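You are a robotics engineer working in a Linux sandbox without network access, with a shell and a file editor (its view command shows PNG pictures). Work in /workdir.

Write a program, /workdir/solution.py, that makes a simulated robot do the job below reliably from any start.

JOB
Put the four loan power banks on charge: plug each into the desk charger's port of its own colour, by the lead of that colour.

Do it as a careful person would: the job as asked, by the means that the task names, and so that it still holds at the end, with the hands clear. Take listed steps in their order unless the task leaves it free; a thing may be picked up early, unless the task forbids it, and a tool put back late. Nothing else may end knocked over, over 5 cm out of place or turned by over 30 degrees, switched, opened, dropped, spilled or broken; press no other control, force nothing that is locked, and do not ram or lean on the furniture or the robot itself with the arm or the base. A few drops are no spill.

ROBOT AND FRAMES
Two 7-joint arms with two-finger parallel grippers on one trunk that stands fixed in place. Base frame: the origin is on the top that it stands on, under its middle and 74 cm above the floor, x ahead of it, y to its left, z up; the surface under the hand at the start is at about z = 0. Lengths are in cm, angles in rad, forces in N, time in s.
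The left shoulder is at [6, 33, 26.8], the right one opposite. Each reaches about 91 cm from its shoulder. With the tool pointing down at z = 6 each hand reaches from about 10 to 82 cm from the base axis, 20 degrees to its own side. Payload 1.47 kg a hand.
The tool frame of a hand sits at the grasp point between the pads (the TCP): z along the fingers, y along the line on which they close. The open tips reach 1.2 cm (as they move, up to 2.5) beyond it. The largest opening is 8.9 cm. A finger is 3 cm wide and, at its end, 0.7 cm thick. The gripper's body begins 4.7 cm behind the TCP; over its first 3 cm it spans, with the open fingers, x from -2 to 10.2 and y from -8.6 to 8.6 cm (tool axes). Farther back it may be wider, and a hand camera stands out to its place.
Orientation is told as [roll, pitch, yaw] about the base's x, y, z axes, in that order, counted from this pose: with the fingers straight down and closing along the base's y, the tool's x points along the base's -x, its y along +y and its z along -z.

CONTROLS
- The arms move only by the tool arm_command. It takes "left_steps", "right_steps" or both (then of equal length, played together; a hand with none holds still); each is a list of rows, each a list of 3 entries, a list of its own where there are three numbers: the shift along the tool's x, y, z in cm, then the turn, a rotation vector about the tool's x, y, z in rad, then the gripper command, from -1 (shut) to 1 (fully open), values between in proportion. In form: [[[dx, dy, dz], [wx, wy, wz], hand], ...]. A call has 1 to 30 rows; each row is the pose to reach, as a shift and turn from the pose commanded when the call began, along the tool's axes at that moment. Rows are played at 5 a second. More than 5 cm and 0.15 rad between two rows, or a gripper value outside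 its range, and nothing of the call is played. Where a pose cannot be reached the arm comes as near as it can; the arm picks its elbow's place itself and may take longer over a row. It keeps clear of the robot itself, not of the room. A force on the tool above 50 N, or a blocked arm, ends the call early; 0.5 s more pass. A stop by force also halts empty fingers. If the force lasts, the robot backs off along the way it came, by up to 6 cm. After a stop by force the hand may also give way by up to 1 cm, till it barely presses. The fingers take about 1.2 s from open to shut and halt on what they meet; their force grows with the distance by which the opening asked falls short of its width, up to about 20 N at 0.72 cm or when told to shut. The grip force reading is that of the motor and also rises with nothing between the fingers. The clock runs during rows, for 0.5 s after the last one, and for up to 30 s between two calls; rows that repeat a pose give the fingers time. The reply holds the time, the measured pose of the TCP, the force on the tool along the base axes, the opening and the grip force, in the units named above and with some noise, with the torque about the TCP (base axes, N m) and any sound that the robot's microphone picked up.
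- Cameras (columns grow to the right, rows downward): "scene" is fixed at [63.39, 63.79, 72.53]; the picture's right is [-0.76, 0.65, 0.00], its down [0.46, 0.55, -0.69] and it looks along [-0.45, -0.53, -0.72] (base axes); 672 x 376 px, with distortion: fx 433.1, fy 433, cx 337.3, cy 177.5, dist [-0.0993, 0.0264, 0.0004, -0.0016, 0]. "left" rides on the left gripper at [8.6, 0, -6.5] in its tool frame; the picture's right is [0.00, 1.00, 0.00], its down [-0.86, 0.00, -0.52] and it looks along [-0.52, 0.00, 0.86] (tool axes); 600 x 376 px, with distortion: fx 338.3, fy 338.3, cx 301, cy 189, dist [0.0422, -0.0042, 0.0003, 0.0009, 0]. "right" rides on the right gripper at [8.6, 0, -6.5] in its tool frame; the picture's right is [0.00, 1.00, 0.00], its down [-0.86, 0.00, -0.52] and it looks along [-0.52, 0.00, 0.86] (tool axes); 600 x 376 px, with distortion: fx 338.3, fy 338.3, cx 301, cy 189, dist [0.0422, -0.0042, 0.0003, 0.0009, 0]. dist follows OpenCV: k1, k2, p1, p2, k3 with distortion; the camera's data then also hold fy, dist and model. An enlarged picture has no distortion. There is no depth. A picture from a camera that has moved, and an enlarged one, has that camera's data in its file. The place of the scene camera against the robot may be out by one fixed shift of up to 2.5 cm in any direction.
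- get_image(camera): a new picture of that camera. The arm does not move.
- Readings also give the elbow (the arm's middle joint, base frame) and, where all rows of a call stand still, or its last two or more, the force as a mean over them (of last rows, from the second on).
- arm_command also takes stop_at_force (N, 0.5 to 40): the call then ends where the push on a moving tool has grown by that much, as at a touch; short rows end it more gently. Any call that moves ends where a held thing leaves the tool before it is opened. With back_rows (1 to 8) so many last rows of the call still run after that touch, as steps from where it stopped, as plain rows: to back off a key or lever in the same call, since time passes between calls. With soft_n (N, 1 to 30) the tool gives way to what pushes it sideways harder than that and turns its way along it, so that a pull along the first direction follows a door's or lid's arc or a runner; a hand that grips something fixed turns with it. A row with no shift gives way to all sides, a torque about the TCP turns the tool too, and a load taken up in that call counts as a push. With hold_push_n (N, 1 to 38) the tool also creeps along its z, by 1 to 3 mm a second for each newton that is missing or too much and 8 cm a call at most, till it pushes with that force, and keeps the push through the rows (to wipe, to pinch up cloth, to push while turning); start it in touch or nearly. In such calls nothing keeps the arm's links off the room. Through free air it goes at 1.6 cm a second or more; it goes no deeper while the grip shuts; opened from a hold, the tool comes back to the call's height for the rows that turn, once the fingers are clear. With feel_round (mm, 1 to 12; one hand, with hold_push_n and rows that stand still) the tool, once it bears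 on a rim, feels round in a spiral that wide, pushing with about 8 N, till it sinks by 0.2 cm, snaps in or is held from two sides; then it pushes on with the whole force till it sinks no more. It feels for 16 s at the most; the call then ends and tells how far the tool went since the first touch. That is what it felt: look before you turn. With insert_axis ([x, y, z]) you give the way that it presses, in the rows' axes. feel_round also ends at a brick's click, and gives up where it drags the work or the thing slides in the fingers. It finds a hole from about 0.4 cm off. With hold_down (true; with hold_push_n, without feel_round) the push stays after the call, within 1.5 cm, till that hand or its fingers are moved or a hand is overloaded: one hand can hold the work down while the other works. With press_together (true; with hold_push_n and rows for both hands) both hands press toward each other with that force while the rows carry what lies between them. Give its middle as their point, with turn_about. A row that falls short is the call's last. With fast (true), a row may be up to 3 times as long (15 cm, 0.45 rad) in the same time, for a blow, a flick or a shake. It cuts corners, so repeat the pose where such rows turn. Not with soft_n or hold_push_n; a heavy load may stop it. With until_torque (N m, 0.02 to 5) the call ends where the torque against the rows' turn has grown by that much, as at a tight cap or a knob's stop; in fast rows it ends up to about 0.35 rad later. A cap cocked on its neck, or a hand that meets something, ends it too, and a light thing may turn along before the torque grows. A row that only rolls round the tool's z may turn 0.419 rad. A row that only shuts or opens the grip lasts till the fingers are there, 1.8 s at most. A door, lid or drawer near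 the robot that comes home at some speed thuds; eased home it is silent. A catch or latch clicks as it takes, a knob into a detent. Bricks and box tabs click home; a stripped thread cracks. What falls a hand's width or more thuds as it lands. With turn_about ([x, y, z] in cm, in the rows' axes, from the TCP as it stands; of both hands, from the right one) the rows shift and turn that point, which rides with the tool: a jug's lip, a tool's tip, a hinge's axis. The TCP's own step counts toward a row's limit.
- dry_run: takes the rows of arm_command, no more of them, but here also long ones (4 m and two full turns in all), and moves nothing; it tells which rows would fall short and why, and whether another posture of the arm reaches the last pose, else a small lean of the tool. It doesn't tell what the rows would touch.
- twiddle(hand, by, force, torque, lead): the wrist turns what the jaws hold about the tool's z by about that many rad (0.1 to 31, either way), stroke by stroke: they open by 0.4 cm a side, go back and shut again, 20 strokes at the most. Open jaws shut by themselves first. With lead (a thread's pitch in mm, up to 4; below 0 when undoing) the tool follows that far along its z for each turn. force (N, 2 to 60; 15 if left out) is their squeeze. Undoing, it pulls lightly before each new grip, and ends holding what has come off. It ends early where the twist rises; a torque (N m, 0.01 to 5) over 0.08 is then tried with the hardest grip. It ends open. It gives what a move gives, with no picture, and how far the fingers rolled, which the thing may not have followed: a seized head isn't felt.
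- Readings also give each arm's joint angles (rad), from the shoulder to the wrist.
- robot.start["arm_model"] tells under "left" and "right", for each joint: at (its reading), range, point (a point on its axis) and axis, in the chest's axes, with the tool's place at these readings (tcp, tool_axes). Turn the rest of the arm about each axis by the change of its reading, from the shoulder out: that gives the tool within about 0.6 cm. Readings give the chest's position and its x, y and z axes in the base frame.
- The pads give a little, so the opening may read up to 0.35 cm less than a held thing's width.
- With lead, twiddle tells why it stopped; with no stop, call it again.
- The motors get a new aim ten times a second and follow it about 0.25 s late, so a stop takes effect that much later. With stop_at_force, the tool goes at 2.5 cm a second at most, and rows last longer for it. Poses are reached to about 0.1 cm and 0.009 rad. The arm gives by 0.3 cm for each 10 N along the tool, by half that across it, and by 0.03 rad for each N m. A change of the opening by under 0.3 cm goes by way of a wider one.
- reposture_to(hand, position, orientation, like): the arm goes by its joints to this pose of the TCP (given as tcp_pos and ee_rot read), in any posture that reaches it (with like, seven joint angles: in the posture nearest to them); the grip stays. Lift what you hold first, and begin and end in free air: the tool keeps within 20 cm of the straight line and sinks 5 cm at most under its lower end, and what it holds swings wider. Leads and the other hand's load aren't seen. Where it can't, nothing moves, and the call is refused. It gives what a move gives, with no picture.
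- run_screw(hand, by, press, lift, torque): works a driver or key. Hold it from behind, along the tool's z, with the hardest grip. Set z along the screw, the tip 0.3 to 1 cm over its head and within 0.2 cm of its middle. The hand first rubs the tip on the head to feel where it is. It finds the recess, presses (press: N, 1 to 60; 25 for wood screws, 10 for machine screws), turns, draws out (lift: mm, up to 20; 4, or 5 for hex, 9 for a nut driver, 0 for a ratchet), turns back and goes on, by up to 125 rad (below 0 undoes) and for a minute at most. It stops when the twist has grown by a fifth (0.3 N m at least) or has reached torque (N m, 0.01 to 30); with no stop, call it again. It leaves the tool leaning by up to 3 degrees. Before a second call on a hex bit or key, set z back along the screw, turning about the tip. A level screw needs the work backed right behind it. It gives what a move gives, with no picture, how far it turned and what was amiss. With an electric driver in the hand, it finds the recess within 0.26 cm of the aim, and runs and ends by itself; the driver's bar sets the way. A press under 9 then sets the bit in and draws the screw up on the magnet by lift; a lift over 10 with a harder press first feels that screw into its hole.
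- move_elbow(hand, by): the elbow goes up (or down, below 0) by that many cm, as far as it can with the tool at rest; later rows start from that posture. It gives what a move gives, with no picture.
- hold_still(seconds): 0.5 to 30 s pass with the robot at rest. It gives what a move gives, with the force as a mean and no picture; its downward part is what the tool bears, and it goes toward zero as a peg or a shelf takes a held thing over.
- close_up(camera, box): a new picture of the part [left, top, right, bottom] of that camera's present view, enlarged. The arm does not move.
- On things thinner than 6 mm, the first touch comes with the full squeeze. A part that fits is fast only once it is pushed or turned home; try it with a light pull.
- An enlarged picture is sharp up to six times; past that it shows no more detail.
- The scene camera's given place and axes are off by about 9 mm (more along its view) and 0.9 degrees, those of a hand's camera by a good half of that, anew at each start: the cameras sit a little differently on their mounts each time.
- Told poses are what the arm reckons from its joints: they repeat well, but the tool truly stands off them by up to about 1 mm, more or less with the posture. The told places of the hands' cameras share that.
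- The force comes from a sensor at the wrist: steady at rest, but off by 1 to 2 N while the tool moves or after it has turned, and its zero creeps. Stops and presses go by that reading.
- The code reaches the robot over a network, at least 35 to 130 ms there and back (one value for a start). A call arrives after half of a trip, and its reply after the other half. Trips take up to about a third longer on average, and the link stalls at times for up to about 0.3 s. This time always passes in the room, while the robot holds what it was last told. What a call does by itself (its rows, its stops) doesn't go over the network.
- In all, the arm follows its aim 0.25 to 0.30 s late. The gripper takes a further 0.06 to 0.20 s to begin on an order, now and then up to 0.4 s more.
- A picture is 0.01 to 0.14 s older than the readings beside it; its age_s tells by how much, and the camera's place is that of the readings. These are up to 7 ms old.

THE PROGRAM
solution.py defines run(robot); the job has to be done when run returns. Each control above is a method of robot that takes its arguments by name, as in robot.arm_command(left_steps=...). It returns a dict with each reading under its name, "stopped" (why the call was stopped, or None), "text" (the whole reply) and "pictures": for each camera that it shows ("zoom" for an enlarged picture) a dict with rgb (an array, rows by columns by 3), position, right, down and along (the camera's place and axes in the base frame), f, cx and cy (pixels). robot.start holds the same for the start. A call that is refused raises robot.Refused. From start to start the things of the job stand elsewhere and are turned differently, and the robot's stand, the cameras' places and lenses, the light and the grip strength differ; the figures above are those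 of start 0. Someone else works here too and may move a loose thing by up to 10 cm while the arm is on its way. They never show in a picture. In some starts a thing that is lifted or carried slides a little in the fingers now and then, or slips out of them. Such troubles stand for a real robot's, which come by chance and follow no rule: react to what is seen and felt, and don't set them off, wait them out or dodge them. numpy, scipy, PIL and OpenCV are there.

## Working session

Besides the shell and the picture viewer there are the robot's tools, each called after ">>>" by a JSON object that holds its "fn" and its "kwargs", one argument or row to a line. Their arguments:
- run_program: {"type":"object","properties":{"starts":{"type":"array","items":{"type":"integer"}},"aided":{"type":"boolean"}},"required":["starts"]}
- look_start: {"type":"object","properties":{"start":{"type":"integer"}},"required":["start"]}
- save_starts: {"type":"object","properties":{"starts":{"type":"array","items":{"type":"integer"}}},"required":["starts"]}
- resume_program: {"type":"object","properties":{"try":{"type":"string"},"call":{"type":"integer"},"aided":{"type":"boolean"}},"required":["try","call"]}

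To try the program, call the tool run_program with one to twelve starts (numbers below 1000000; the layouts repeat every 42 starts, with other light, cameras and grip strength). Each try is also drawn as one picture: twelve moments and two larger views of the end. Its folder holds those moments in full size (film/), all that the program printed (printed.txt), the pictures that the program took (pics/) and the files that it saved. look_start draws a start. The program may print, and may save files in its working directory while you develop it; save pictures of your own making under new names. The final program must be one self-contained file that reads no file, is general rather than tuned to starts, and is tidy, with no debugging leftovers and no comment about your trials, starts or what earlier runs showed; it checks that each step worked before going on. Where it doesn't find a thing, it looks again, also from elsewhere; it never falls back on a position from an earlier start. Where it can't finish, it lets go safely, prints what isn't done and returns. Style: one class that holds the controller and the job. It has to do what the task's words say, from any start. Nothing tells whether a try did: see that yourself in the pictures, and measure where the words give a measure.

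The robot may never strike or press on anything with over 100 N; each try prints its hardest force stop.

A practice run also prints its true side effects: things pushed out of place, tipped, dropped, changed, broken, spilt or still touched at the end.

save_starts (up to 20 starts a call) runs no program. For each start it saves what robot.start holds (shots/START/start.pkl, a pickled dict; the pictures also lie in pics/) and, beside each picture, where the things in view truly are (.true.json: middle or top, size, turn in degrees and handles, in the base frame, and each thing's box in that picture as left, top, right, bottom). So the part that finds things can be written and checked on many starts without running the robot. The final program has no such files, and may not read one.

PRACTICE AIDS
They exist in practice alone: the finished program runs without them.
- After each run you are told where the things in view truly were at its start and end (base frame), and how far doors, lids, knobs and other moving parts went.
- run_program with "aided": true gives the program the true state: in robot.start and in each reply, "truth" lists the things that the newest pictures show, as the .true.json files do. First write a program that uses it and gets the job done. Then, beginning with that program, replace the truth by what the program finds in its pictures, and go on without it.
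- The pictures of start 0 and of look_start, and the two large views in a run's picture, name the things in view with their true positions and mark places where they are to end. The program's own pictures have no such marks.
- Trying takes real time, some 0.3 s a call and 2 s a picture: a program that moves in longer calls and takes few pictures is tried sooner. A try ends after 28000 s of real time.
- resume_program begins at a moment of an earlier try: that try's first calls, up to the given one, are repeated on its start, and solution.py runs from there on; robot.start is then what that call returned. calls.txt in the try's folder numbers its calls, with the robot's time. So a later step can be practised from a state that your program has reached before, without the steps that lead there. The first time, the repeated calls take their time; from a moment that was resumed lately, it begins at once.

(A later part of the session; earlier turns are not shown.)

```bash
cd /workdir && cat src/a_vision.py
```

```text
"""Put four power banks on charge, each by the lead and charger port of its colour.

The printed patches of the charger locate the rack and calibrate the hand
cameras. Each plug is then found on the desk, gripped by its sides, measured in
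the fingers and pushed into its port until it snaps. Lengths are in cm.
"""
from itertools import product
from types import SimpleNamespace

import cv2
import numpy as np
from scipy import ndimage
from scipy.optimize import least_squares
from scipy.spatial import cKDTree
from scipy.spatial.transform import Rotation

SIDE = {"left": 1, "right": -1}
OTHER = {"left": "right", "right": "left"}

# Log ratios (red to green, blue to green) of white, and of each colour against it.
WHITE = (0.02, -0.04)
HUES = {"red": (1.0, -0.13), "yellow": (0.2, -1.45), "green": (-0.76, -0.54), "blue": (-0.56, 0.58)}

# Half sizes of a plug's body, the length of its metal shell, and the half
# sizes of the dark mouth of the port that takes it.
PLUGS = {
    "wide": SimpleNamespace(half=np.array([1.3, 0.8, 0.45]), shell=1.2, mouth=(0.66, 0.28)),
    "small": SimpleNamespace(half=np.array([1.2, 0.65, 0.4]), shell=0.7, mouth=(0.478, 0.18)),
}
ROUNDING = 0.2
SLEEVE_RADIUS = 0.28
CORD_RADIUS = 0.18
RIM = 0.08
CORNERS = np.array(list(product((-1, 1), repeat=3)))

# The rack, in a frame at the middle of the charger's row of ports, x inward.
PORT_HEIGHT = 4.2
CHARGER_PORTS = (np.arange(4) - 1.5) * 3.4
BANK_PORTS = (-23.5, -14.5, 14.5, 23.5)
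PATCH_HALF_WIDTH = 1.3
TOP_PATCH_X = (0.395, 2.385)
TOP_PATCH_Z = 1.613
FRONT_PATCH_X = 0.04
FRONT_PATCH_TOP = 1.28
RACK_BOX = ((-0.3, 17.0), (-29.0, 29.0), (-PORT_HEIGHT, 2.2))

# The hand, in a frame at the TCP: x away from its camera, z up the fingers.
TO_TOOL = np.diag([-1.0, 1.0, -1.0])
CAMERA_PLACE = np.array([-8.6, 0.0, 6.5])
CAMERA_AXIS = np.array([0.517, 0.0, -0.856])
FINGER_REACH = 2.53
FINGER_HALF_WIDTH = 1.6
FINGER_THICKNESS = 0.75
FULL_OPENING = 8.89
GRIP_DEPTH = 2.2        # a held plug's axis lies this far below the TCP
OVERHANG = 0.45         # and its body juts out of the fingers by this much

REACH = (19.0, 68.0)    # of an upright hand at desk level, from its shoulder
ELBOW_HELP = 0.5        # rad by which the elbow may extend the wrist's range
TRAVEL_HEIGHT = 11.0
CARRY_HEIGHT = 7.6
STANDOFF = 2.3          # from plug tip to port while the grip is measured
ATTEMPTS = 4            # at one plug in a row
ROUNDS = 1
# Sideways and upward offsets at which a port is tried, in turn.
PROBES = ((0, 0), (0, 0.09), (0, -0.09), (0, 0.19), (0, -0.19),
          (0.1, 0.05), (-0.1, 0.05), (0.1, -0.1), (-0.1, -0.1), (0, 0.3), (0, -0.3))


def turn(angles):
    """Rotation matrix of [roll, pitch, yaw]."""
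    return Rotation.from_euler("xyz", angles).as_matrix()


def placed(pose, points):
    """Points given in the frame of a pose [x, y, z, roll, pitch, yaw], in the base frame."""
    return np.asarray(points, float) @ turn(pose[3:]).T + pose[:3]


def within(pose, points):
    """Points given in the base frame, in the frame of a pose."""
    return (np.asarray(points, float) - pose[:3]) @ turn(pose[3:])


def wrapped(angle):
    return (angle + np.pi) % (2 * np.pi) - np.pi


def unit(vectors):
    return vectors / np.linalg.norm(vectors, axis=-1, keepdims=True)


# ---------------------------------------------------------------- cameras

def make_view(picture, mount, white):
    """A picture with its camera model, corrected for mount error and colour cast."""
    left, _, right = np.linalg.svd([picture["right"], picture["down"], picture["along"]])
    rgb = np.asarray(picture["rgb"], np.float32)
    view = SimpleNamespace(
        rgb=rgb, size=np.array(rgb.shape[1::-1]),
        chroma=chroma(cv2.GaussianBlur(rgb, (0, 0), 0.8)) - np.float32(white),
        told_origin=np.array(picture["position"], float), told_axes=left @ right,
        focal=np.array([picture["f"], picture.get("fy", picture["f"])], float),
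        centre=np.array([picture["cx"], picture["cy"]], float),
        dist=np.array(picture.get("dist", np.zeros(5)), float))
    return remount(view, mount)


def remount(view, mount):
    """Apply a mount error: a shift and a rotation vector in the camera's axes."""
    view.origin = view.told_origin + mount[:3] @ view.told_axes
    view.axes = Rotation.from_rotvec(mount[3:]).as_matrix() @ view.told_axes
    return view


def project(view, points):
    seen = (np.asarray(points, float) - view.origin) @ view.axes.T
    depth = np.maximum(seen[..., 2], 0.5)
    x, y = seen[..., 0] / depth, seen[..., 1] / depth
    k1, k2, p1, p2, k3 = view.dist
    r = np.minimum(x * x + y * y, 2.0)
    gain = 1 + r * (k1 + r * (k2 + r * k3))
    bent = np.stack([x * gain + 2 * p1 * x * y + p2 * (r + 2 * x * x),
                     y * gain + 2 * p2 * x * y + p1 * (r + 2 * y * y)], -1)
    return bent * view.focal + view.centre


def on_level(view, pixels, height):
    """Where the rays through the pixels meet a level plane."""
    (fx, fy), (cx, cy) = view.focal, view.centre
    matrix = np.array([[fx, 0, cx], [0, fy, cy], [0, 0, 1]])
    flat = cv2.undistortPoints(np.array(pixels, float).reshape(-1, 1, 2), matrix, view.dist)[:, 0]
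    rays = np.c_[flat, np.ones(len(flat))] @ view.axes
    return view.origin + rays * ((height - view.origin[2]) / np.minimum(rays[:, 2:], -0.05))


def scale_at(view, point):
    """Pixels per cm at a point."""
    return view.focal[0] / max((point - view.origin) @ view.axes[2], 1.0)


def in_picture(view, pixels, margin=2):
    return ((pixels > margin) & (pixels < view.size - 1 - margin)).all(-1)


def sample(image, pixels):
    pixels = np.asarray(pixels, np.float32)
    grid = pixels.reshape(len(pixels), -1, 2)
    values = cv2.remap(image, grid, None, cv2.INTER_LINEAR, borderMode=cv2.BORDER_REPLICATE)
    return values.reshape(pixels.shape[:-1] + image.shape[2:])


def chroma(rgb):
    logs = np.log(rgb + 8)
    return logs[..., ::2] - logs[..., 1:2]


def tint(view, colour):
    """Per pixel, about 1 on the colour and 0 or less on anything else."""
    a, b = HUES[colour]
    u, v = view.chroma[..., 0], view.chroma[..., 1]
    return (u * a + v * b - np.abs(u * b - v * a)) / (a * a + b * b)


def colour_mask(view, colour, level=0.38):
    return (tint(view, colour) > level).astype(np.uint8)


def colour_at(view, points):
    """The colour that the picture shows at these points, or None."""
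    pixels = project(view, points)
    if not in_picture(view, pixels).all():
        return None
    strength = {colour: np.median(sample(tint(view, colour), pixels)) for colour in HUES}
    best = max(strength, key=strength.get)
    return best if strength[best] > 0.25 else None


def blank_out(mask, view, corners):
    """Clear the part of a mask that a convex body covers."""
    pixels = np.clip(project(view, corners), -5000, 5000)
    cv2.fillConvexPoly(mask, cv2.convexHull(np.round(pixels).astype(np.int32)), 0)


# ---------------------------------------------------------------- the rack

def top_patches():
    return np.array([(np.mean(TOP_PATCH_X), y, TOP_PATCH_Z) for y in CHARGER_PORTS])


def find_charger(view):
    """Rough rack pose and port colours from the row of patches on the charger, or None."""
    spots = []
    for colour in HUES:
        count, labels, stats, centres = cv2.connectedComponentsWithStats(colour_mask(view, colour))
        found = []
        for index in np.flatnonzero(stats[1:, 4] >= 20) + 1:
            rows, columns = np.nonzero(labels == index)
            hull = cv2.convexHull(np.c_[columns, rows])[:, 0]
            outline = on_level(view, hull, PORT_HEIGHT + TOP_PATCH_Z)
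            middle, sides, _ = cv2.minAreaRect(outline[:, :2].astype(np.float32))
            solid = stats[index, 4] > 0.95 * cv2.contourArea(hull)
            if solid and 1.5 < min(sides) < 2.7 and 2.0 < max(sides) < 3.3:
                found.append(middle)
        spots.append(found)
    for row in map(np.array, product(*spots)):
        order = np.argsort(row[:, 1])
        across = row[order[-1]] - row[order[0]]
        pose = np.array([0, 0, PORT_HEIGHT, 0, 0, np.arctan2(-across[0], across[1])])
        misfit = row[order] - placed(pose, top_patches())[:, :2]
        pose[:2] = misfit.mean(0)
        if np.abs(misfit - pose[:2]).max() < 0.5:
            return pose, [list(HUES)[index] for index in order]
    return None


def patch_centres(view, rack, colours):
    """Pairs of a top patch's middle (rack frame) and its pixel."""
    pairs = []
    for colour, patch in zip(colours, top_patches()):
        point = placed(rack, patch)
        scale = scale_at(view, point)
        count, labels, stats, centres = cv2.connectedComponentsWithStats(colour_mask(view, colour))
        away = np.linalg.norm(centres - project(view, point), axis=1) / scale
        for index in np.argsort(away):
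            if index and away[index] < 2.5 and stats[index, 4] > scale ** 2:
                if ndimage.binary_fill_holes(labels == index).sum() < 1.03 * stats[index, 4]:
                    pairs.append((patch, centres[index]))
                    break
    return pairs


def charger_edges():
    """Points on the borders of the charger's patches and the borders' directions."""
    near, far = TOP_PATCH_X
    lines = []
    for y in CHARGER_PORTS:
        sides = (y - PATCH_HALF_WIDTH, y + PATCH_HALF_WIDTH)
        for x, z in ((near, TOP_PATCH_Z), (far, TOP_PATCH_Z), (FRONT_PATCH_X, FRONT_PATCH_TOP)):
            lines.append([(x, side, z) for side in sides])
        for side in sides:
            lines.append([(near, side, TOP_PATCH_Z), (far, side, TOP_PATCH_Z)])
            lines.append([(FRONT_PATCH_X, side, -0.8), (FRONT_PATCH_X, side, FRONT_PATCH_TOP)])
    start, end = np.array(lines).transpose(1, 0, 2)
    shares = np.linspace(0.15, 0.85, 5)
    points = np.concatenate([start + share * (end - start) for share in shares])
    return points, np.tile(unit(end - start), (len(shares), 1))


def find_edges(view, points, directions, reach):
    """The strongest edge across each model edge: pixels, normals and which are valid."""
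    pixels = project(view, points)
    along = unit(project(view, points + 0.01 * directions) - pixels)
    normals = along[:, ::-1] * [1, -1]
    offsets = np.arange(-reach - 2, reach + 2.01, 0.25)
    scan = pixels[:, None] + offsets[:, None] * normals[:, None]
    profile = np.mean([sample(view.rgb, scan + k * along[:, None]) for k in (-1, 0, 1)], axis=0)
    slope = np.linalg.norm(ndimage.gaussian_filter1d(profile, 3, axis=1, order=1), axis=2)
    peak = slope[:, 8:-8].argmax(1) + 8
    before, top, after = (slope[np.arange(len(peak)), peak + k] for k in (-1, 0, 1))
    fine = 0.5 * (before - after) / np.minimum(before - 2 * top + after, -1e-6)
    shift = offsets[peak] + 0.25 * np.clip(fine, -1, 1)
    valid = (top > 1.5) & (top >= before) & (top >= after) & in_picture(view, pixels, reach + 3)
    return pixels + shift[:, None] * normals, normals, valid


def fit_charger(views, rack, colours):
    """Mount error of a camera and pose of the rack from several views, or None."""
    def pose_of(x):
        return np.r_[x[6:9], 0, 0, x[9]]

    def priors(x):
        return np.r_[x[:3] / 1.0, x[3:6] / 0.02, (x[8] - PORT_HEIGHT) / 0.1]

    def centre_errors(x):
        return np.concatenate([project(remount(view, x[:6]), placed(pose_of(x), patch)) - pixel
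                               for view, patch, pixel in centres] + [priors(x)])

    def edge_points(x, index):
        return placed(pose_of(x), points) + x[10 + 3 * index:13 + 3 * index]

    def edge_errors(x):
        errors = []
        for index, (view, (pixels, normals, valid)) in enumerate(zip(views, found)):
            offsets = project(remount(view, x[:6]), edge_points(x, index)) - pixels
            errors.append((offsets * normals).sum(1)[valid])
        return np.concatenate(errors + [0.3 * priors(x), x[10:] / 0.07])

    centres = [(view, *pair) for view in views for pair in patch_centres(view, rack, colours)]
    if len(centres) < 12:
        return None
    x = least_squares(centre_errors, np.r_[np.zeros(6), rack[:3], rack[5]], loss="soft_l1", f_scale=2).x
    # Each view gets a small shift of its own, for the arm's error in that posture.
    x = np.r_[x, np.zeros(3 * len(views))]
    points, directions = charger_edges()
    for reach in (4, 2):
        found = [find_edges(remount(view, x[:6]), edge_points(x, index),
                            directions @ turn(pose_of(x)[3:]).T, reach)
                 for index, view in enumerate(views)]
        fit = least_squares(edge_errors, x, loss="soft_l1", f_scale=0.4, x_scale="jac", max_nfev=20)
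        x = fit.x
    if np.median(np.abs(fit.fun)) > 0.35 or len(fit.fun) < 0.6 * len(points) * len(views):
        return None
    return x[:6], pose_of(x)


def find_port(view, port, kind, reach):
    """Refine a port's pose within its face by the grey rim round its mouth, or None."""
    cell = 0.01
    mouth = np.array(PLUGS[kind].mouth)

    def grid(margin):
        counts = np.round((mouth + margin) / cell).astype(int)
        return np.meshgrid(*(np.arange(-n, n + 1) * cell for n in counts), indexing="ij")

    y, z = grid(2.5 * RIM)
    outside = np.maximum(np.abs(y) - mouth[0], np.abs(z) - mouth[1])
    template = cv2.GaussianBlur(np.float32((outside > 0) & (outside <= RIM)), (0, 0), 1.5)
    y, z = grid(2.5 * RIM + reach)
    face = sample(view.rgb, project(view, placed(port, np.stack([0 * y, y, z], -1))))
    grey = cv2.GaussianBlur(face, (0, 0), 1.0).min(2)
    ridges = cv2.morphologyEx(grey, cv2.MORPH_TOPHAT, np.ones((17, 17), np.uint8))
    match = cv2.matchTemplate(np.sqrt(ridges + 2), template, cv2.TM_CCOEFF_NORMED)
    best = np.array(np.unravel_index(match.argmax(), match.shape))
    shift = (best - (np.array(match.shape) - 1) / 2) * cell
    note("port match", match.max(), shift)  #DBG
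    if match.max() < 0.4 or np.abs(shift).max() > reach - cell:
        return None
    return np.r_[placed(port, [0, *shift]), port[3:]]


# ---------------------------------------------------------------- plugs

def distance_field(mask):
    """Pixels to the border of a mask, negative inside."""
    inside = cv2.distanceTransform(mask, cv2.DIST_L2, 5)
    outside = cv2.distanceTransform(1 - mask, cv2.DIST_L2, 5)
    field = np.clip(np.where(mask > 0, 0.5 - inside, outside - 0.5), -500, 500)
    return cv2.GaussianBlur(field.astype(np.float32), (0, 0), 1.0)


def plug_outline(view, pose, kind):
    """Points (plug frame) on the outline that a plug's body and sleeve show to a camera."""
    half = PLUGS[kind].half
    eye = within(pose, view.origin)
    core = CORNERS * (half - ROUNDING)
    ring = core[cv2.convexHull(np.float32(project(view, placed(pose, core))), returnPoints=False)[:, 0]]
    edges = np.roll(ring, -1, 0) - ring
    normals = unit(np.cross(ring - eye, edges))
    normals *= np.sign((normals * ring).sum(1))[:, None]
    body = [ring + ROUNDING * unit(normals + np.roll(normals, 1, 0))]
    for corner, edge, normal in zip(ring, edges, normals):
        count = int(np.linalg.norm(np.cross(edge, unit(eye))) / 0.25) + 1
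        body.append(corner + np.outer((np.arange(count) + 0.5) / count, edge) + ROUNDING * normal)
    body = np.concatenate(body)

    axis = np.outer(-half[0] - np.arange(0, 1.3, 0.15), [1, 0, 0])
    miss = np.linalg.norm(np.cross(unit(body - eye)[:, None], axis - eye), axis=2).min(1)
    flank = SLEEVE_RADIUS * unit(np.cross([1, 0, 0], eye))
    sleeve = np.concatenate([axis[1:7] + flank, axis[1:7] - flank])
    beyond_body = ((sleeve[:, None] - ring) * normals).sum(2).max(1) > ROUNDING + 0.1
    return np.concatenate([body[miss > SLEEVE_RADIUS + 0.12], sleeve[beyond_body]])


def outline_errors(view, field, pose, outline):
    """How far, in cm, each outline point lies from the border of the plug's colour."""
    pixels = project(view, placed(pose, outline))
    errors = ndimage.map_coordinates(field, pixels.T[::-1], float, order=1, mode="nearest")
    return errors / scale_at(view, pose[:3])


def fit_outline(sights, kind, pose_of, start, spread):
    """Fit the parameters of pose_of to (view, field) pairs; gives them and the mean misfit.

    spread tells how far each parameter is expected to lie from its start.
    """
    def errors(x):
        pose = pose_of(x)
        return np.concatenate([outline_errors(view, field, pose, outline)
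                               for (view, field), outline in zip(sights, outlines)]
                              + [0.02 * (x - start) / spread])

    x = start = np.array(start, float)
    for tolerance in (0.1, 0.02):
        outlines = [plug_outline(view, pose_of(x), kind) for view, _ in sights]
        fit = least_squares(errors, x, loss="cauchy", f_scale=tolerance, max_nfev=15, ftol=1e-3)
        x = fit.x
    return x, np.minimum(np.abs(fit.fun[:-len(x)]), 0.15).mean()


def lying_height(kind, roll):
    half = PLUGS[kind].half
    return half[1] * abs(np.sin(roll)) + half[2] * abs(np.cos(roll))


def desk_map(view, mask, low, high, cell, height):
    """A mask as seen from straight above, and the place of each of its cells."""
    x, y = np.meshgrid(*(np.arange(a, b, cell) for a, b in zip(low, high)), indexing="ij")
    places = np.stack([x, y, np.full_like(x, height)], -1)
    pixels = project(view, places)
    return ((sample(np.float32(mask), pixels) > 0.5) & in_picture(view, pixels)).astype(np.uint8), places


def thick_spots(top, places, cell):
    """Places where a lead is thicker than its cord, the thickest first."""
    depth = cv2.GaussianBlur(cv2.distanceTransform(top, cv2.DIST_L2, 5) * cell, (0, 0), 0.35 / cell)
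    spots = []
    while depth.max() > 0.15 and len(spots) < 6:
        spot = places[np.unravel_index(depth.argmax(), depth.shape)]
        depth[np.linalg.norm(places - spot, axis=2) < 1.8] = 0
        spots.append(spot)
    return spots


def recognise_plug(view, mask, spot):
    """The kind and pose of lying plug that best explain the colour round a spot."""
    cell = 0.08
    top, places = desk_map(view, mask, spot[:2] - 3.6, spot[:2] + 3.6, cell, 0.5)
    count = int(2.6 / cell)
    x, y = np.mgrid[-count:count + 1, -count:count + 1] * cell
    matches = []
    for yaw in np.arange(-np.pi, np.pi, np.pi / 18):
        ahead, aside = x * np.cos(yaw) + y * np.sin(yaw), np.abs(y * np.cos(yaw) - x * np.sin(yaw))
        shape = (np.abs(ahead) < 1.25) & (aside < 0.7) | (ahead < 0) & (aside < SLEEVE_RADIUS)
        template = np.where(shape, 1, -0.6) * ((ahead > -2.4) & (ahead < 2.0) & (aside < 1.2))
        match = cv2.matchTemplate(np.float32(top), np.float32(template), cv2.TM_CCORR)
        row, column = np.unravel_index(match.argmax(), match.shape)
        matches.append((match.max(), *places[row + count, column + count, :2], yaw))
    best = max(matches)
    rival = max(match for match in matches if abs(wrapped(match[3] - best[3])) > 0.8)

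    sights = [(view, distance_field(mask))]
    plugs = []
    for match, kind, roll in product((best, rival), PLUGS, (0, np.pi / 2)):
        def pose_of(x):
            return np.array([x[0], x[1], lying_height(kind, roll), roll, 0, x[2]])
        x, misfit = fit_outline(sights, kind, pose_of, match[1:], np.ones(3))
        plugs.append(SimpleNamespace(kind=kind, pose=pose_of(x), misfit=misfit))
    note("recognise", [(p.kind[0], int(p.pose[3]), round(float(p.misfit), 3)) for p in plugs])  #DBG
    return min(plugs, key=lambda plug: plug.misfit)
```

```bash
cd /workdir && cat src/b_job.py
```

```text
def plug_corners(pose, kind, margin=0.0):
    """Corners of a box round a plug's body and sleeve."""
    return placed(pose, CORNERS * (PLUGS[kind].half + [0.5, 0, 0] + margin) - [0.5, 0, 0])


def seated_pose(port, kind):
    return np.r_[placed(port, [-PLUGS[kind].half[0], 0, 0]), port[3:]]


def usual_hold(kind):
    """Place (hand frame) and pitch of a plug that was gripped as intended."""
    return np.array([FINGER_HALF_WIDTH + OVERHANG - PLUGS[kind].half[0], 0, -GRIP_DEPTH, 0])


def held_pose(hand_pose, hold):
    angles = Rotation.from_matrix(turn(hand_pose[3:]) @ turn([0, hold[3], 0])).as_euler("xyz")
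    return np.r_[placed(hand_pose, hold[:3]), angles]


def hand_pose_at(port, kind, hold, depth, aside=0.0, up=0.0):
    """The hand's pose that lines a held plug up with a port, its tip that deep in it."""
    shape = PLUGS[kind]
    angles = np.array([0, -hold[3], port[5]])
    middle = placed(port, [depth - shape.shell - shape.half[0], aside, up])
    return np.r_[middle - turn(angles) @ hold[:3], angles]


def grip_pose(place, kind, yaw):
    """The hand's pose for gripping a plug whose body has its middle at a place."""
    pose = np.r_[place[:3] - turn([0, 0, yaw]) @ usual_hold(kind)[:3], 0, 0, yaw]
    pose[2] = max(pose[2], FINGER_REACH + 0.09)
    return pose


def at_height(pose, height):
    return np.r_[pose[:2], height, pose[3:]]


def on_edge(plug):
    return abs(np.sin(plug.pose[3])) > 0.7


def grip_width(plug):
    return 2 * PLUGS[plug.kind].half[2 if on_edge(plug) else 1]


class ChargingJob:
    """The controller and the job. A step that fails raises RuntimeError with the reason."""

    def __init__(self, robot):
        self.robot = robot
        self.reading = robot.start
        self.heard = ""
        self.shoulder = {hand: np.array(robot.start["arm_model"][hand]["point"][0][:2]) for hand in SIDE}
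        self.aim = {hand: self.measured(hand) for hand in SIDE}
        self.opening = {hand: FULL_OPENING for hand in SIDE}
        self.mount = {hand: np.zeros(6) for hand in SIDE}
        self.white = {hand: WHITE for hand in SIDE}
        self.rack = None
        self.rack_seen_by = {}
        self.ports = {}         # (colour, kind): the port's place along the rack
        self.last_seen = {}     # (colour, kind): where the plug lay
        self.cords = {}         # colour: desk points that the lead covered in the last overview
        self.seated = set()
        self.holder = None      # the hand that has a plug in its fingers
        self.tipping_way = 1

    # ------------------------------------------------------------ arms

    def bearing(self, hand, place):
        away = place[:2] - self.shoulder[hand]
        return np.arctan2(away[1], away[0])

    def radius(self, hand, place):
        return np.linalg.norm(place[:2] - self.shoulder[hand])

    def measured(self, hand):
        """The hand's pose, its yaw counted on through full turns as the wrist is wound."""
        pose = np.r_[self.reading[f"{hand}_tcp_pos"], self.reading[f"{hand}_ee_rot"]]
        wound = self.bearing(hand, pose) + SIDE[hand] * (self.reading[f"{hand}_joint angles"][6] + np.pi)
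        pose[5] = wound + wrapped(pose[5] - wound)
        return pose

    def wrist_room(self, hand, pose):
        """How far the wrist is from the end of its range; below 0 the elbow has to help."""
        wound = SIDE[hand] * (pose[5] - self.bearing(hand, pose))
        return min(wound, 2 * np.pi - wound)

    def strain(self, hand, pose):
        """How awkward an upright pose is for an arm; infinite where it is out of reach."""
        radius, room = self.radius(hand, pose), self.wrist_room(hand, pose)
        if not REACH[0] < radius < REACH[1] or room < -ELBOW_HELP:
            return np.inf
        return 2 * max(0, -room) + max(0, radius - 58) / 10 + max(0, 24 - radius) / 5

    def rows(self, hand, poses):
        start = self.aim[hand]
        tool = turn(start[3:]) @ TO_TOOL
        grip = float(np.clip(2 * self.opening[hand] / FULL_OPENING - 1, -1, 1))
        turns = [Rotation.from_matrix(tool.T @ turn(pose[3:]) @ TO_TOOL).as_rotvec() for pose in poses]
        return {f"{hand}_steps": [[((pose[:3] - start[:3]) @ tool).tolist(), vector.tolist(), grip]
                                  for pose, vector in zip(poses, turns)]}

    def reachable(self, hand, poses):
        return "fall short" not in self.robot.dry_run(**self.rows(hand, poses))["text"]

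    def play(self, hand, poses, **options):
        """Play one call's rows and keep track of the commanded pose; True if all were reached."""
        start = self.aim[hand]
        self.reading = self.robot.arm_command(**self.rows(hand, poses), **options)
        self.heard += str(self.reading.get("heard", ""))
        stopped, now = self.reading["stopped"], self.measured(hand)
        if not stopped and "out of reach" not in self.reading["text"]:
            self.aim[hand] = poses[-1].copy()
            return True
        if stopped and "row's line" in stopped:
            path = np.concatenate([np.linspace(a, b, 40) for a, b in zip([start] + poses, poses)])
            now = path[np.linalg.norm((path - now) * [1, 1, 1, 3, 3, 3], axis=1).argmin()]
        self.aim[hand] = now
        return False

    def move(self, hand, *waypoints, step=4.0, force=None):
        """Go through waypoints in straight lines; False if stopped, as at the given force."""
        poses = [self.aim[hand]]
        for goal in waypoints:
            change = goal - poses[-1]
            count = max(np.linalg.norm(change[:3]) / step, np.abs(change[3:]).sum() / 0.145)
            poses.extend(np.linspace(poses[-1], goal, int(np.ceil(count - 1e-6)) + 1)[1:])
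        poses = poses[1:] + poses[-1:]
        options = {"stop_at_force": force} if force else {}
        return all(self.play(hand, poses[i:i + 30], **options) for i in range(0, len(poses), 30))

    def glide(self, hand, *waypoints, step=4.0, force=None):
        """A move through free air, which has to get there."""
        if not self.move(hand, *waypoints, step=step, force=force):
            raise RuntimeError(f"the {hand} hand did not get through: "
                               f"{self.reading['stopped'] or 'out of reach'}")
        drift = self.measured(hand) - self.aim[hand]
        self.aim[hand] += drift if np.abs(drift[:3]).max() > 0.3 else 0.3 * drift

    def set_grip(self, hand, opening):
        """Open or shut the fingers in place; gives the opening that they came to."""
        self.opening[hand] = opening
        self.play(hand, [self.aim[hand]] * 2)
        return self.reading[f"{hand}_opening"]

    def route(self, hand, start, goal, via=()):
        """Waypoints to a goal that turn the wrist evenly and keep off the arm's own base."""
        corners = np.array([start[:2], *via, goal[:2]])
        along = np.r_[0, np.cumsum(np.linalg.norm(np.diff(corners, axis=0), axis=1) + 0.01)]
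        wound = [pose[5] - self.bearing(hand, pose) for pose in (start, goal)]
        nearest = min(self.radius(hand, start), self.radius(hand, goal), 26)
        count = int(max(along[-1] / 12, abs(goal[5] - start[5]) / 1.2)) + 1
        waypoints = []
        for gone in np.union1d(along, np.linspace(0, along[-1], count + 1)):
            share = gone / along[-1]
            pose = start + share * (goal - start)
            pose[:2] = [np.interp(gone, along, corners[:, axis]) for axis in (0, 1)]
            away = pose[:2] - self.shoulder[hand]
            pose[:2] += unit(away) * max(0, nearest - np.linalg.norm(away))
            pose[5] = self.bearing(hand, pose) + wound[0] + share * (wound[1] - wound[0])
            waypoints.append(pose)
        return waypoints

    def way_to(self, hand, goal):
        start, above = (at_height(pose, max(pose[2], TRAVEL_HEIGHT)) for pose in (self.aim[hand], goal))
        return self.route(hand, start, above) + [goal]

    def park(self, hand):
        rest = np.r_[self.shoulder[hand] + [24, 11 * SIDE[hand]], 32, 0, 0, 0.7 * SIDE[hand]]
        if np.abs(self.aim[hand] - rest).max() > 0.5:
            self.glide(hand, *self.way_to(hand, rest), step=4.8)

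    def travel(self, hand, goal, opening):
        """Take the empty hand to a pose over the top of everything, the other hand parked."""
        self.park(OTHER[hand])
        if self.aim[hand][2] < TRAVEL_HEIGHT - 1:
            self.glide(hand, at_height(self.aim[hand], TRAVEL_HEIGHT), step=2.5)
        self.opening[hand] = opening
        self.glide(hand, *self.way_to(hand, goal), step=4.8)

    # ------------------------------------------------------------ looking

    def look(self, hand):
        picture = self.robot.get_image(camera=hand)["pictures"][hand]
        return make_view(picture, self.mount[hand], self.white[hand])

    def zoom(self, hand, points):
        """An enlarged picture of the part of the present view that holds these points."""
        pose = self.measured(hand)
        right, along = turn(pose[3:]) @ [0, 1, 0], turn(pose[3:]) @ CAMERA_AXIS
        view = make_view(dict(self.robot.start["pictures"][hand], position=placed(pose, CAMERA_PLACE),
                              right=right, down=np.cross(along, right), along=along),
                         self.mount[hand], WHITE)
        pixels = project(view, points)
        half = np.clip((np.ptp(pixels, axis=0) / view.size).max(), 1 / 6, 1) * view.size / 2
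        middle = np.clip((pixels.min(0) + pixels.max(0)) / 2, half, view.size - half)
        box = np.round(np.r_[middle - half, middle + half]).astype(int).tolist()
        picture = self.robot.close_up(camera=hand, box=box)["pictures"]["zoom"]
        return make_view(picture, self.mount[hand], self.white[hand])

    def face(self, hand, point, angles, distance):
        """Point the open hand's camera at a place from a distance."""
        pose = np.r_[point - turn(angles) @ (CAMERA_PLACE + distance * CAMERA_AXIS), angles]
        self.travel(hand, pose, FULL_OPENING)

    def lead_mask(self, view, colour):
        """The pixels of a lead, without the rack and the plugs that sit in it."""
        mask = colour_mask(view, colour)
        for y in np.arange(*RACK_BOX[1], 2.0):
            for depth in (RACK_BOX[0][1], 6.0, 1.0):
                part = placed(self.rack, list(product((RACK_BOX[0][0], depth), (y, y + 2), RACK_BOX[2])))
                if ((part - view.origin) @ view.axes[2]).min() > 1:
                    blank_out(mask, view, part)
                    break
        for key in self.seated:
            blank_out(mask, view, plug_corners(seated_pose(self.port(*key), key[1]), key[1], 0.25))
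        return mask

    # ------------------------------------------------------------ the rack

    def port(self, colour, kind, hand=None):
        rack = self.rack_seen_by.get(hand, self.rack)
        return np.r_[placed(rack, [0, self.ports[colour, kind], 0]), rack[3:]]

    def nearer_hand(self, place):
        return min(SIDE, key=lambda hand: self.radius(hand, place))

    def rack_views(self):
        """Pictures in which to look for the charger, from one place after another."""
        for hand in SIDE:
            yield make_view(self.robot.start["pictures"][hand], self.mount[hand], WHITE)
        for (x, y, z), hand in product(((37, 4, 26), (46, 12, 28), (30, 20, 28)), SIDE):
            self.travel(hand, np.array([x, y * SIDE[hand], z, 0, 0, 0.0]), FULL_OPENING)
            yield self.look(hand)

    def calibrate(self, hand, colours):
        """Measure a camera's mount error and the rack's pose on the charger's patches."""
        side, views = SIDE[hand], []
        front = placed(self.rack, list(product((-1, 3.5), (-7.8, 7.8), (-1, 2))))
        for distance in (22, 25):
            for angles in ((0, 0, 0), (-0.35, -0.1, 0.1 * side), (0, -0.45, -0.2 * side),
                           (0.35, -0.1, 0.1 * side), (0, -0.15, 0.7 * side)):
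                self.face(hand, front.mean(0), self.rack[3:] + angles, distance)
                views.append(self.zoom(hand, front))
            fit = fit_charger(views, self.rack, colours)
            if fit:
                self.mount[hand], self.rack_seen_by[hand] = fit
                gaps = placed(fit[1], (top_patches()[1:] + top_patches()[:-1]) / 2)
                self.white[hand] = np.median([chroma(sample(view.rgb, project(view, gaps)))
                                              for view in views], axis=(0, 1))
                note("calibrated", hand, *fit, self.white[hand])  #DBG
                return
        raise RuntimeError(f"the {hand} camera could not be calibrated on the charger")

    def read_banks(self, hand):
        """Read the colours of the banks on a hand's side of the charger."""
        places = [y for y in BANK_PORTS if y * SIDE[hand] > 0]
        for pitch in (0, -0.3, 0.3):
            self.face(hand, placed(self.rack, [0, 15 * SIDE[hand], 0]), self.rack[3:] + [0, pitch, 0], 26)
            view = self.look(hand)
            colours = [colour_at(view, placed(self.rack, [(1.2, y + aside, 1.2) for aside in range(-2, 3)]))
                       for y in places]
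            if None not in colours:
                self.ports.update({(colour, "small"): y for colour, y in zip(colours, places)})
                return
        raise RuntimeError("the colours of the banks could not be made out")

    def survey(self):
        """Find the rack, calibrate both cameras and see where ports and plugs are."""
        found = next(filter(None, map(find_charger, self.rack_views())), None)
        if not found:
            raise RuntimeError("the charger was not found")
        self.rack, colours = found
        self.ports.update({(colour, "wide"): y for colour, y in zip(colours, CHARGER_PORTS)})
        for hand in reversed(SIDE):
            self.calibrate(hand, colours)
            self.rack = np.mean(list(self.rack_seen_by.values()), axis=0)
            self.read_banks(hand)
            view = self.overview(hand, placed(self.rack, [-6, 20 * SIDE[hand], 0]))
            for colour in HUES:
                for plug in self.plugs_in_sight(hand, view, colour):
                    self.last_seen[colour, plug.kind] = plug.pose[:3]
        if len(self.ports) < len(HUES) * len(PLUGS):
            raise RuntimeError("not every colour has a bank")

    # ------------------------------------------------------------ finding plugs

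    def overview(self, hand, place):
        """Look down on the desk from above a place and note where the leads lie."""
        yaw = SIDE[hand] * max(0, SIDE[hand] * self.bearing(hand, place))
        self.travel(hand, np.r_[place[:2], 33, 0, 0.4, yaw], 0.4)
        view = self.look(hand)
        for colour in HUES:
            rows, columns = np.nonzero(self.lead_mask(view, colour))
            self.cords[colour] = on_level(view, np.c_[columns, rows], 0.3) if len(rows) else np.empty((0, 3))
        return view

    def plugs_in_sight(self, hand, view, colour):
        """The plugs of a lead in an overview, each made sure of in an enlarged picture."""
< truncated lines 302-349 >
...  low, high = np.transpose(RACK_BOX[:2])
        return np.linalg.norm(local - np.clip(local, low, high), axis=1).min()

    def cramped(self, plug):
        """Whether the knuckles would touch the rack in gripping a plug."""
        pose = grip_pose(plug.pose, plug.kind, plug.pose[5])
        outline = list(product((-1.3, 1.3), np.linspace(-1, 1, 9) * (grip_width(plug) / 2 + 3.0), [0]))
        return self.rack_distance(placed(pose, outline)) <= 0

    def direct_grips(self, colour, kind, place, yaw):
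        """(cost, hand, yaw) for each way to take a plug from a place straight to its port."""
        ready = hand_pose_at(self.port(colour, kind), kind, usual_hold(kind), PLUGS[kind].shell)
        grips = []
        for hand, turns in product(SIDE, (-1, 0, 1)):
            pose = grip_pose(place, kind, wrapped(yaw) + 2 * np.pi * turns)
            swing = abs(pose[5] - ready[5])
            cost = self.strain(hand, pose) + self.strain(hand, ready) + 0.5 * swing
            if np.isfinite(cost) and swing < np.pi + 0.5:
                grips.append((cost, hand, pose[5]))
        return sorted(grips)

    def resting_place(self, hand, colour, kind, start):
        """(cost, pose) to lay a held plug down: near, in the clear and easy to take on from."""
        others = np.concatenate([points for name, points in self.cords.items() if name != colour]
                                + [[self.rack[:3]]])
        clutter = cKDTree(others[:, :2])
        port = self.port(colour, kind)
        options = []
        for shift in product(np.arange(-18, 19, 3.0), repeat=2):
            place = np.r_[start[:2] + shift, PLUGS[kind].half[2]]
            farther = np.linalg.norm(place[:2] - port[:2]) - max(np.linalg.norm(start[:2] - port[:2]), 22)
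            if place[0] > 17 and self.rack_distance(place) > 6 and farther < 2:
                crowding = max(0, 4.5 - clutter.query(place[:2])[0])
                options.append((0.1 * np.linalg.norm(shift) + crowding, place))
        best = (np.inf, start)
        for cost, place in sorted(options, key=lambda option: option[0]):
            for swing in np.arange(-2.8, 2.9, 0.4) if cost < best[0] else ():
                pose = grip_pose(place, kind, start[5] + swing)
                total = cost + 0.6 * abs(swing) + self.strain(hand, pose)
                for spring in (-0.25, 0.25):
                    onward = self.direct_grips(colour, kind, place, pose[5] + spring) if total < best[0] else []
                    total += 0.3 * onward[0][0] if onward else np.inf
                if total < best[0]:
                    best = (total, pose)
        return best

    def grip_options(self, colour, plug):
        """(hand, yaw, direct) for gripping a plug, the best first; direct if it gets to the port so."""
        for _, hand, yaw in self.direct_grips(colour, plug.kind, plug.pose, plug.pose[5]):
            yield hand, yaw, True
        relays = []
        for hand, turns in product(SIDE, (-1, 0, 1)):
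            pose = grip_pose(plug.pose, plug.kind, wrapped(plug.pose[5]) + 2 * np.pi * turns)
            if np.isfinite(self.strain(hand, pose)):
                cost = self.strain(hand, pose) + self.resting_place(hand, colour, plug.kind, pose)[0]
                relays.append((cost, hand, pose[5]))
        for cost, hand, yaw in sorted(relays):
            if np.isfinite(cost):
                yield hand, yaw, False

    def choose_grip(self, colour, plug):
        for hand, yaw, direct in self.grip_options(colour, plug):
            self.park(OTHER[hand])
            if self.reachable(hand, self.way_to(hand, grip_pose(plug.pose, plug.kind, yaw))):
                return hand, yaw, direct
            note("unreachable", hand, yaw)  #DBG
        raise RuntimeError("neither hand reaches it")

    def next_lead(self, colours):
        """The lead whose way to its ports passes over the fewest plugs of the others."""
        def cost(colour):
            span = [self.port(colour, kind)[1] for kind in PLUGS]
            span += [place[1] for key, place in self.last_seen.items() if key[0] == colour]
            covered = [key for key, place in self.last_seen.items()
                       if key[0] != colour and key not in self.seated
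                       and min(span) - 4 < place[1] < max(span) + 4]
            return len(covered), np.ptp(span)
        return min(colours, key=cost)

    # ------------------------------------------------------------ handling plugs

    def slide_out(self, plug):
        """Draw a plug away from the rack with the fingertips on its top."""
        local = within(self.rack, plug.pose[:3])[:2]
        low, high = np.transpose(RACK_BOX[:2])
        inward = np.clip(local, low + 0.5, high - 0.5) - local
        yaw = np.arctan2(inward[1], inward[0]) + self.rack[5]
        # Leaning toward the rack, the fingertips catch the plug's far edge.
        lean = np.clip((self.rack_distance(plug.pose[:3]) - 1.3) / 4.5, 0, 0.2)
        top = plug.pose[:3] + [0, 0, lying_height(plug.kind, plug.pose[3]) + 0.8 * lean]
        ways = []
        for hand, half_turns in product(SIDE, range(-2, 3)):
            sense = -1 if half_turns % 2 else 1
            angles = [0, sense * lean, yaw + np.pi * half_turns]
            pose = np.r_[top + turn(angles) @ [-0.3 * sense, 0, FINGER_REACH], angles]
            ways.append((self.strain(hand, pose) + abs(half_turns) + self.radius(hand, pose) / 100, hand, pose))
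        _, hand, pose = min(ways, key=lambda way: way[0])
        self.travel(hand, at_height(pose, TRAVEL_HEIGHT), 0.4)
        self.glide(hand, at_height(pose, pose[2] + 0.6), step=0.5, force=5)
        if self.move(hand, at_height(pose, pose[2] - 0.45), step=0.1, force=2):
            raise RuntimeError("the fingertips did not meet it")
        stroke = np.r_[-3.0 * np.cos(yaw), -3.0 * np.sin(yaw), 0, 0, 0, 0]
        self.play(hand, list(np.linspace(self.aim[hand], self.aim[hand] + stroke, 10)), hold_push_n=3)
        self.glide(hand, at_height(self.aim[hand], TRAVEL_HEIGHT), step=2.5)

    def pick(self, hand, colour, plug, yaw):
        """Grip a plug by its sides."""
        width = grip_width(plug)
        pose = grip_pose(plug.pose, plug.kind, yaw + wrapped(plug.pose[5] - yaw))
        self.opening[hand] = width + 1.1
        self.glide(hand, at_height(pose, TRAVEL_HEIGHT - 1), at_height(pose, pose[2] + 1.4), step=2.5)
        self.move(hand, pose, step=0.25, force=4)
        self.holder = hand
        opening = self.set_grip(hand, 0)
        note("picked", hand, self.measured(hand) - pose, opening)  #DBG
        if abs(opening - width) > 0.17:
            self.let_go(hand)
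            raise RuntimeError(f"the fingers shut to {opening:.2f} cm instead of {width:.1f}")
        return np.r_[within(self.measured(hand), plug.pose[:3]) * [1, 0, 1], plug.pose[4]]

    def let_go(self, hand):
        """Open a little and draw the fingers out along themselves."""
        self.set_grip(hand, self.reading[f"{hand}_opening"] + 0.8)
        self.holder = None
        pose = self.aim[hand]
        clear = np.r_[placed(pose, [-0.2, 0, 2.5]), pose[3:]]
        self.glide(hand, clear, at_height(clear, max(clear[2], TRAVEL_HEIGHT)), step=2)

    def lifted(self, hand):
        """Waypoints that raise a held plug and take it away from the rack."""
        up = at_height(self.aim[hand], max(CARRY_HEIGHT, self.aim[hand][2]))
        back = up.copy()
        while self.rack_distance(back[:3]) < 5:
            back[:3] -= turn(self.rack[3:])[:, 0] * 0.5
        return [up, back]

    def lay_down(self, hand, colour, kind, roll=0.0):
        """Lay the held plug down in a free place; with a roll, one on its edge tips over flat."""
        cost, pose = self.resting_place(hand, colour, kind, self.aim[hand])
        up, back = self.lifted(hand)
        above = at_height(pose, CARRY_HEIGHT) if np.isfinite(cost) else back
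        low = np.r_[above[:2], 0.9 + 1.3 * abs(np.sin(roll)), roll, 0, above[5]]
        low[:3] = placed(low, [0, 0, FINGER_REACH])
        note("lay down", cost, pose, roll)  #DBG
        self.glide(hand, up, *self.route(hand, back, above), at_height(low, low[2] + 0.6), step=2)
        self.move(hand, at_height(low, low[2] - 0.85), step=0.2, force=3)
        self.last_seen[colour, kind] = above[:3]
        self.let_go(hand)

    def carry(self, hand, goal):
        """Take the held plug low over the desk, along the front of the rack, to a pose."""
        up, back = self.lifted(hand)
        start, end = within(self.rack, [back[:3], goal[:3]])
        via = []
        if abs(end[1] - start[1]) > 22 or start[0] > -5:
            lane = min(start[0], -14)
            via = placed(self.rack, [(lane, start[1], 0), (lane, end[1], 0)])[:, :2]
        self.glide(hand, up, *self.route(hand, back, at_height(goal, CARRY_HEIGHT), via), goal, step=2.5)

    def measure_hold(self, hand, colour, kind, expected):
        """See how the plug sits in the fingers: its place (hand frame) and pitch."""
        if abs(self.reading[f"{hand}_opening"] - 2 * PLUGS[kind].half[1]) > 0.25:
            raise RuntimeError("it has slipped from the grip")
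        pose = self.measured(hand)
        view = self.zoom(hand, plug_corners(held_pose(pose, expected), kind, 0.45))
        sights = [(view, distance_field(colour_mask(view, colour, 0.6)))]
        hold, misfit = fit_outline(sights, kind, lambda x: held_pose(pose, x), expected,
                                   np.array([0.3, 0.3, 0.05, 0.1]))
        note("hold", colour, kind, hold, hold - expected, misfit, view=view, plug=(held_pose(pose, hold), kind), data=(pose, expected))  #DBG
        if misfit > 0.06:
            raise RuntimeError("it cannot be made out in the fingers")
        overhang = hold[0] + PLUGS[kind].half[0] - FINGER_HALF_WIDTH
        if abs(hold[3]) > 0.3 or hold[2] < -FINGER_REACH or not 0.1 + 1.8 * max(0, -hold[3]) < overhang < 1.4:
            raise RuntimeError("it sits badly in the fingers")
        return hold

    def depth_in(self, hand, port, kind, hold):
        shape = PLUGS[kind]
        tip = placed(held_pose(self.measured(hand), hold), [shape.half[0] + shape.shell, 0, 0])
        return within(port, tip)[0]

    def insert(self, hand, colour, kind, hold):
        """Line the held plug up with its port, push it home and let go."""
        shape = PLUGS[kind]
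        port = self.port(colour, kind, hand)
        self.carry(hand, hand_pose_at(port, kind, hold, -STANDOFF))
        for probe in PROBES:
            hold = self.measure_hold(hand, colour, kind, hold)
            self.glide(hand, hand_pose_at(port, kind, hold, -0.95), step=1)
            view = self.zoom(hand, placed(port, CORNERS * [0, 1.2, 0.8]))
            seen = find_port(view, port, kind, 0.3)
            note("port", colour, kind, None if seen is None else seen - port, view=view, port=(port if seen is None else seen, kind))  #DBG
            port = port if seen is None else seen
            self.glide(hand, hand_pose_at(port, kind, hold, -0.35, *probe), step=1)
            self.heard = ""
            self.move(hand, hand_pose_at(port, kind, hold, shape.shell + 0.6, *probe), step=0.12, force=12)
            depth = self.depth_in(hand, port, kind, hold)
            note("probe", probe, depth, self.heard)  #DBG
            if depth > 0.25 and self.press_home(hand, port, kind, hold):
                note("seated", colour, kind, hand, within(seated_pose(port, kind), held_pose(self.measured(hand), hold)[:3]))  #DBG
                self.let_go(hand)
                return
            self.glide(hand, hand_pose_at(port, kind, hold, -0.35, *probe), step=0.4)
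            self.glide(hand, hand_pose_at(port, kind, hold, -STANDOFF), step=1)
        raise RuntimeError("it does not go into its port")

    def press_home(self, hand, port, kind, hold):
        """Push a plug that has entered its port to the end; True if it snapped in."""
        inward = np.r_[turn(port[3:])[:, 0], 0, 0, 0]
        for force in (18, 25):
            left = max(0, PLUGS[kind].shell - self.depth_in(hand, port, kind, hold))
            self.move(hand, self.aim[hand] + (left + 0.06 * force) * inward, step=0.15, force=force)
            note("press", force, self.depth_in(hand, port, kind, hold), self.heard, self.reading[f"{hand}_force"])  #DBG
            if "snap" in self.heard:
                return True
        return False

    def recover(self, colour, kind):
        """After a failed step, lay down what the fingers may still hold."""
        hand = self.holder
        if hand and self.reading[f"{hand}_opening"] > 0.15:
            try:
                self.lay_down(hand, colour, kind)
            except RuntimeError as reason:
                print(f"laying down the {kind} {colour} plug: {reason}")
        if self.holder:
            self.let_go(hand)

    def attempt(self, colour, kind):
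        """One go at a plug: into its port (True), or to where the next go has it easier."""
        plug = self.search(colour, kind)
        if self.cramped(plug):
            note("slide out")  #DBG
            self.slide_out(plug)
            return False
        hand, yaw, direct = self.choose_grip(colour, plug)
        note("grip", colour, kind, hand, yaw, direct)  #DBG
        plug = self.inspect(hand, colour, plug, yaw)
        hold = self.pick(hand, colour, plug, yaw)
        if on_edge(plug):
            self.tipping_way *= -1
            self.lay_down(hand, colour, kind, 0.75 * self.tipping_way)
        elif not direct:
            self.lay_down(hand, colour, kind)
        else:
            self.insert(hand, colour, kind, hold)
            return True
        return False

    def plug_in(self, colour, kind):
        for _ in range(ATTEMPTS):
            try:
                if self.attempt(colour, kind):
                    self.seated.add((colour, kind))
                    return
            except RuntimeError as reason:
                print(f"{kind} {colour} plug: {reason}")
                self.recover(colour, kind)

    # ------------------------------------------------------------ the job

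    def missing(self):
        return [key for key in product(HUES, PLUGS) if key not in self.seated]

    def work(self):
        self.survey()
        for _ in range(ROUNDS):
            colours = {colour for colour, _ in self.missing()}
            while colours:
                colour = self.next_lead(sorted(colours))
                colours.remove(colour)
                for kind in PLUGS:
                    if (colour, kind) not in self.seated:
                        self.plug_in(colour, kind)

    def run(self):
        try:
            self.work()
        except (RuntimeError, self.robot.Refused) as reason:
            print(f"stopped: {reason}")
        for hand in SIDE:
            self.park(hand)
        for colour, kind in self.missing():
            print(f"not done: the {kind} {colour} plug is not in its port")


def run(robot):
    ChargingJob(robot).run()
```

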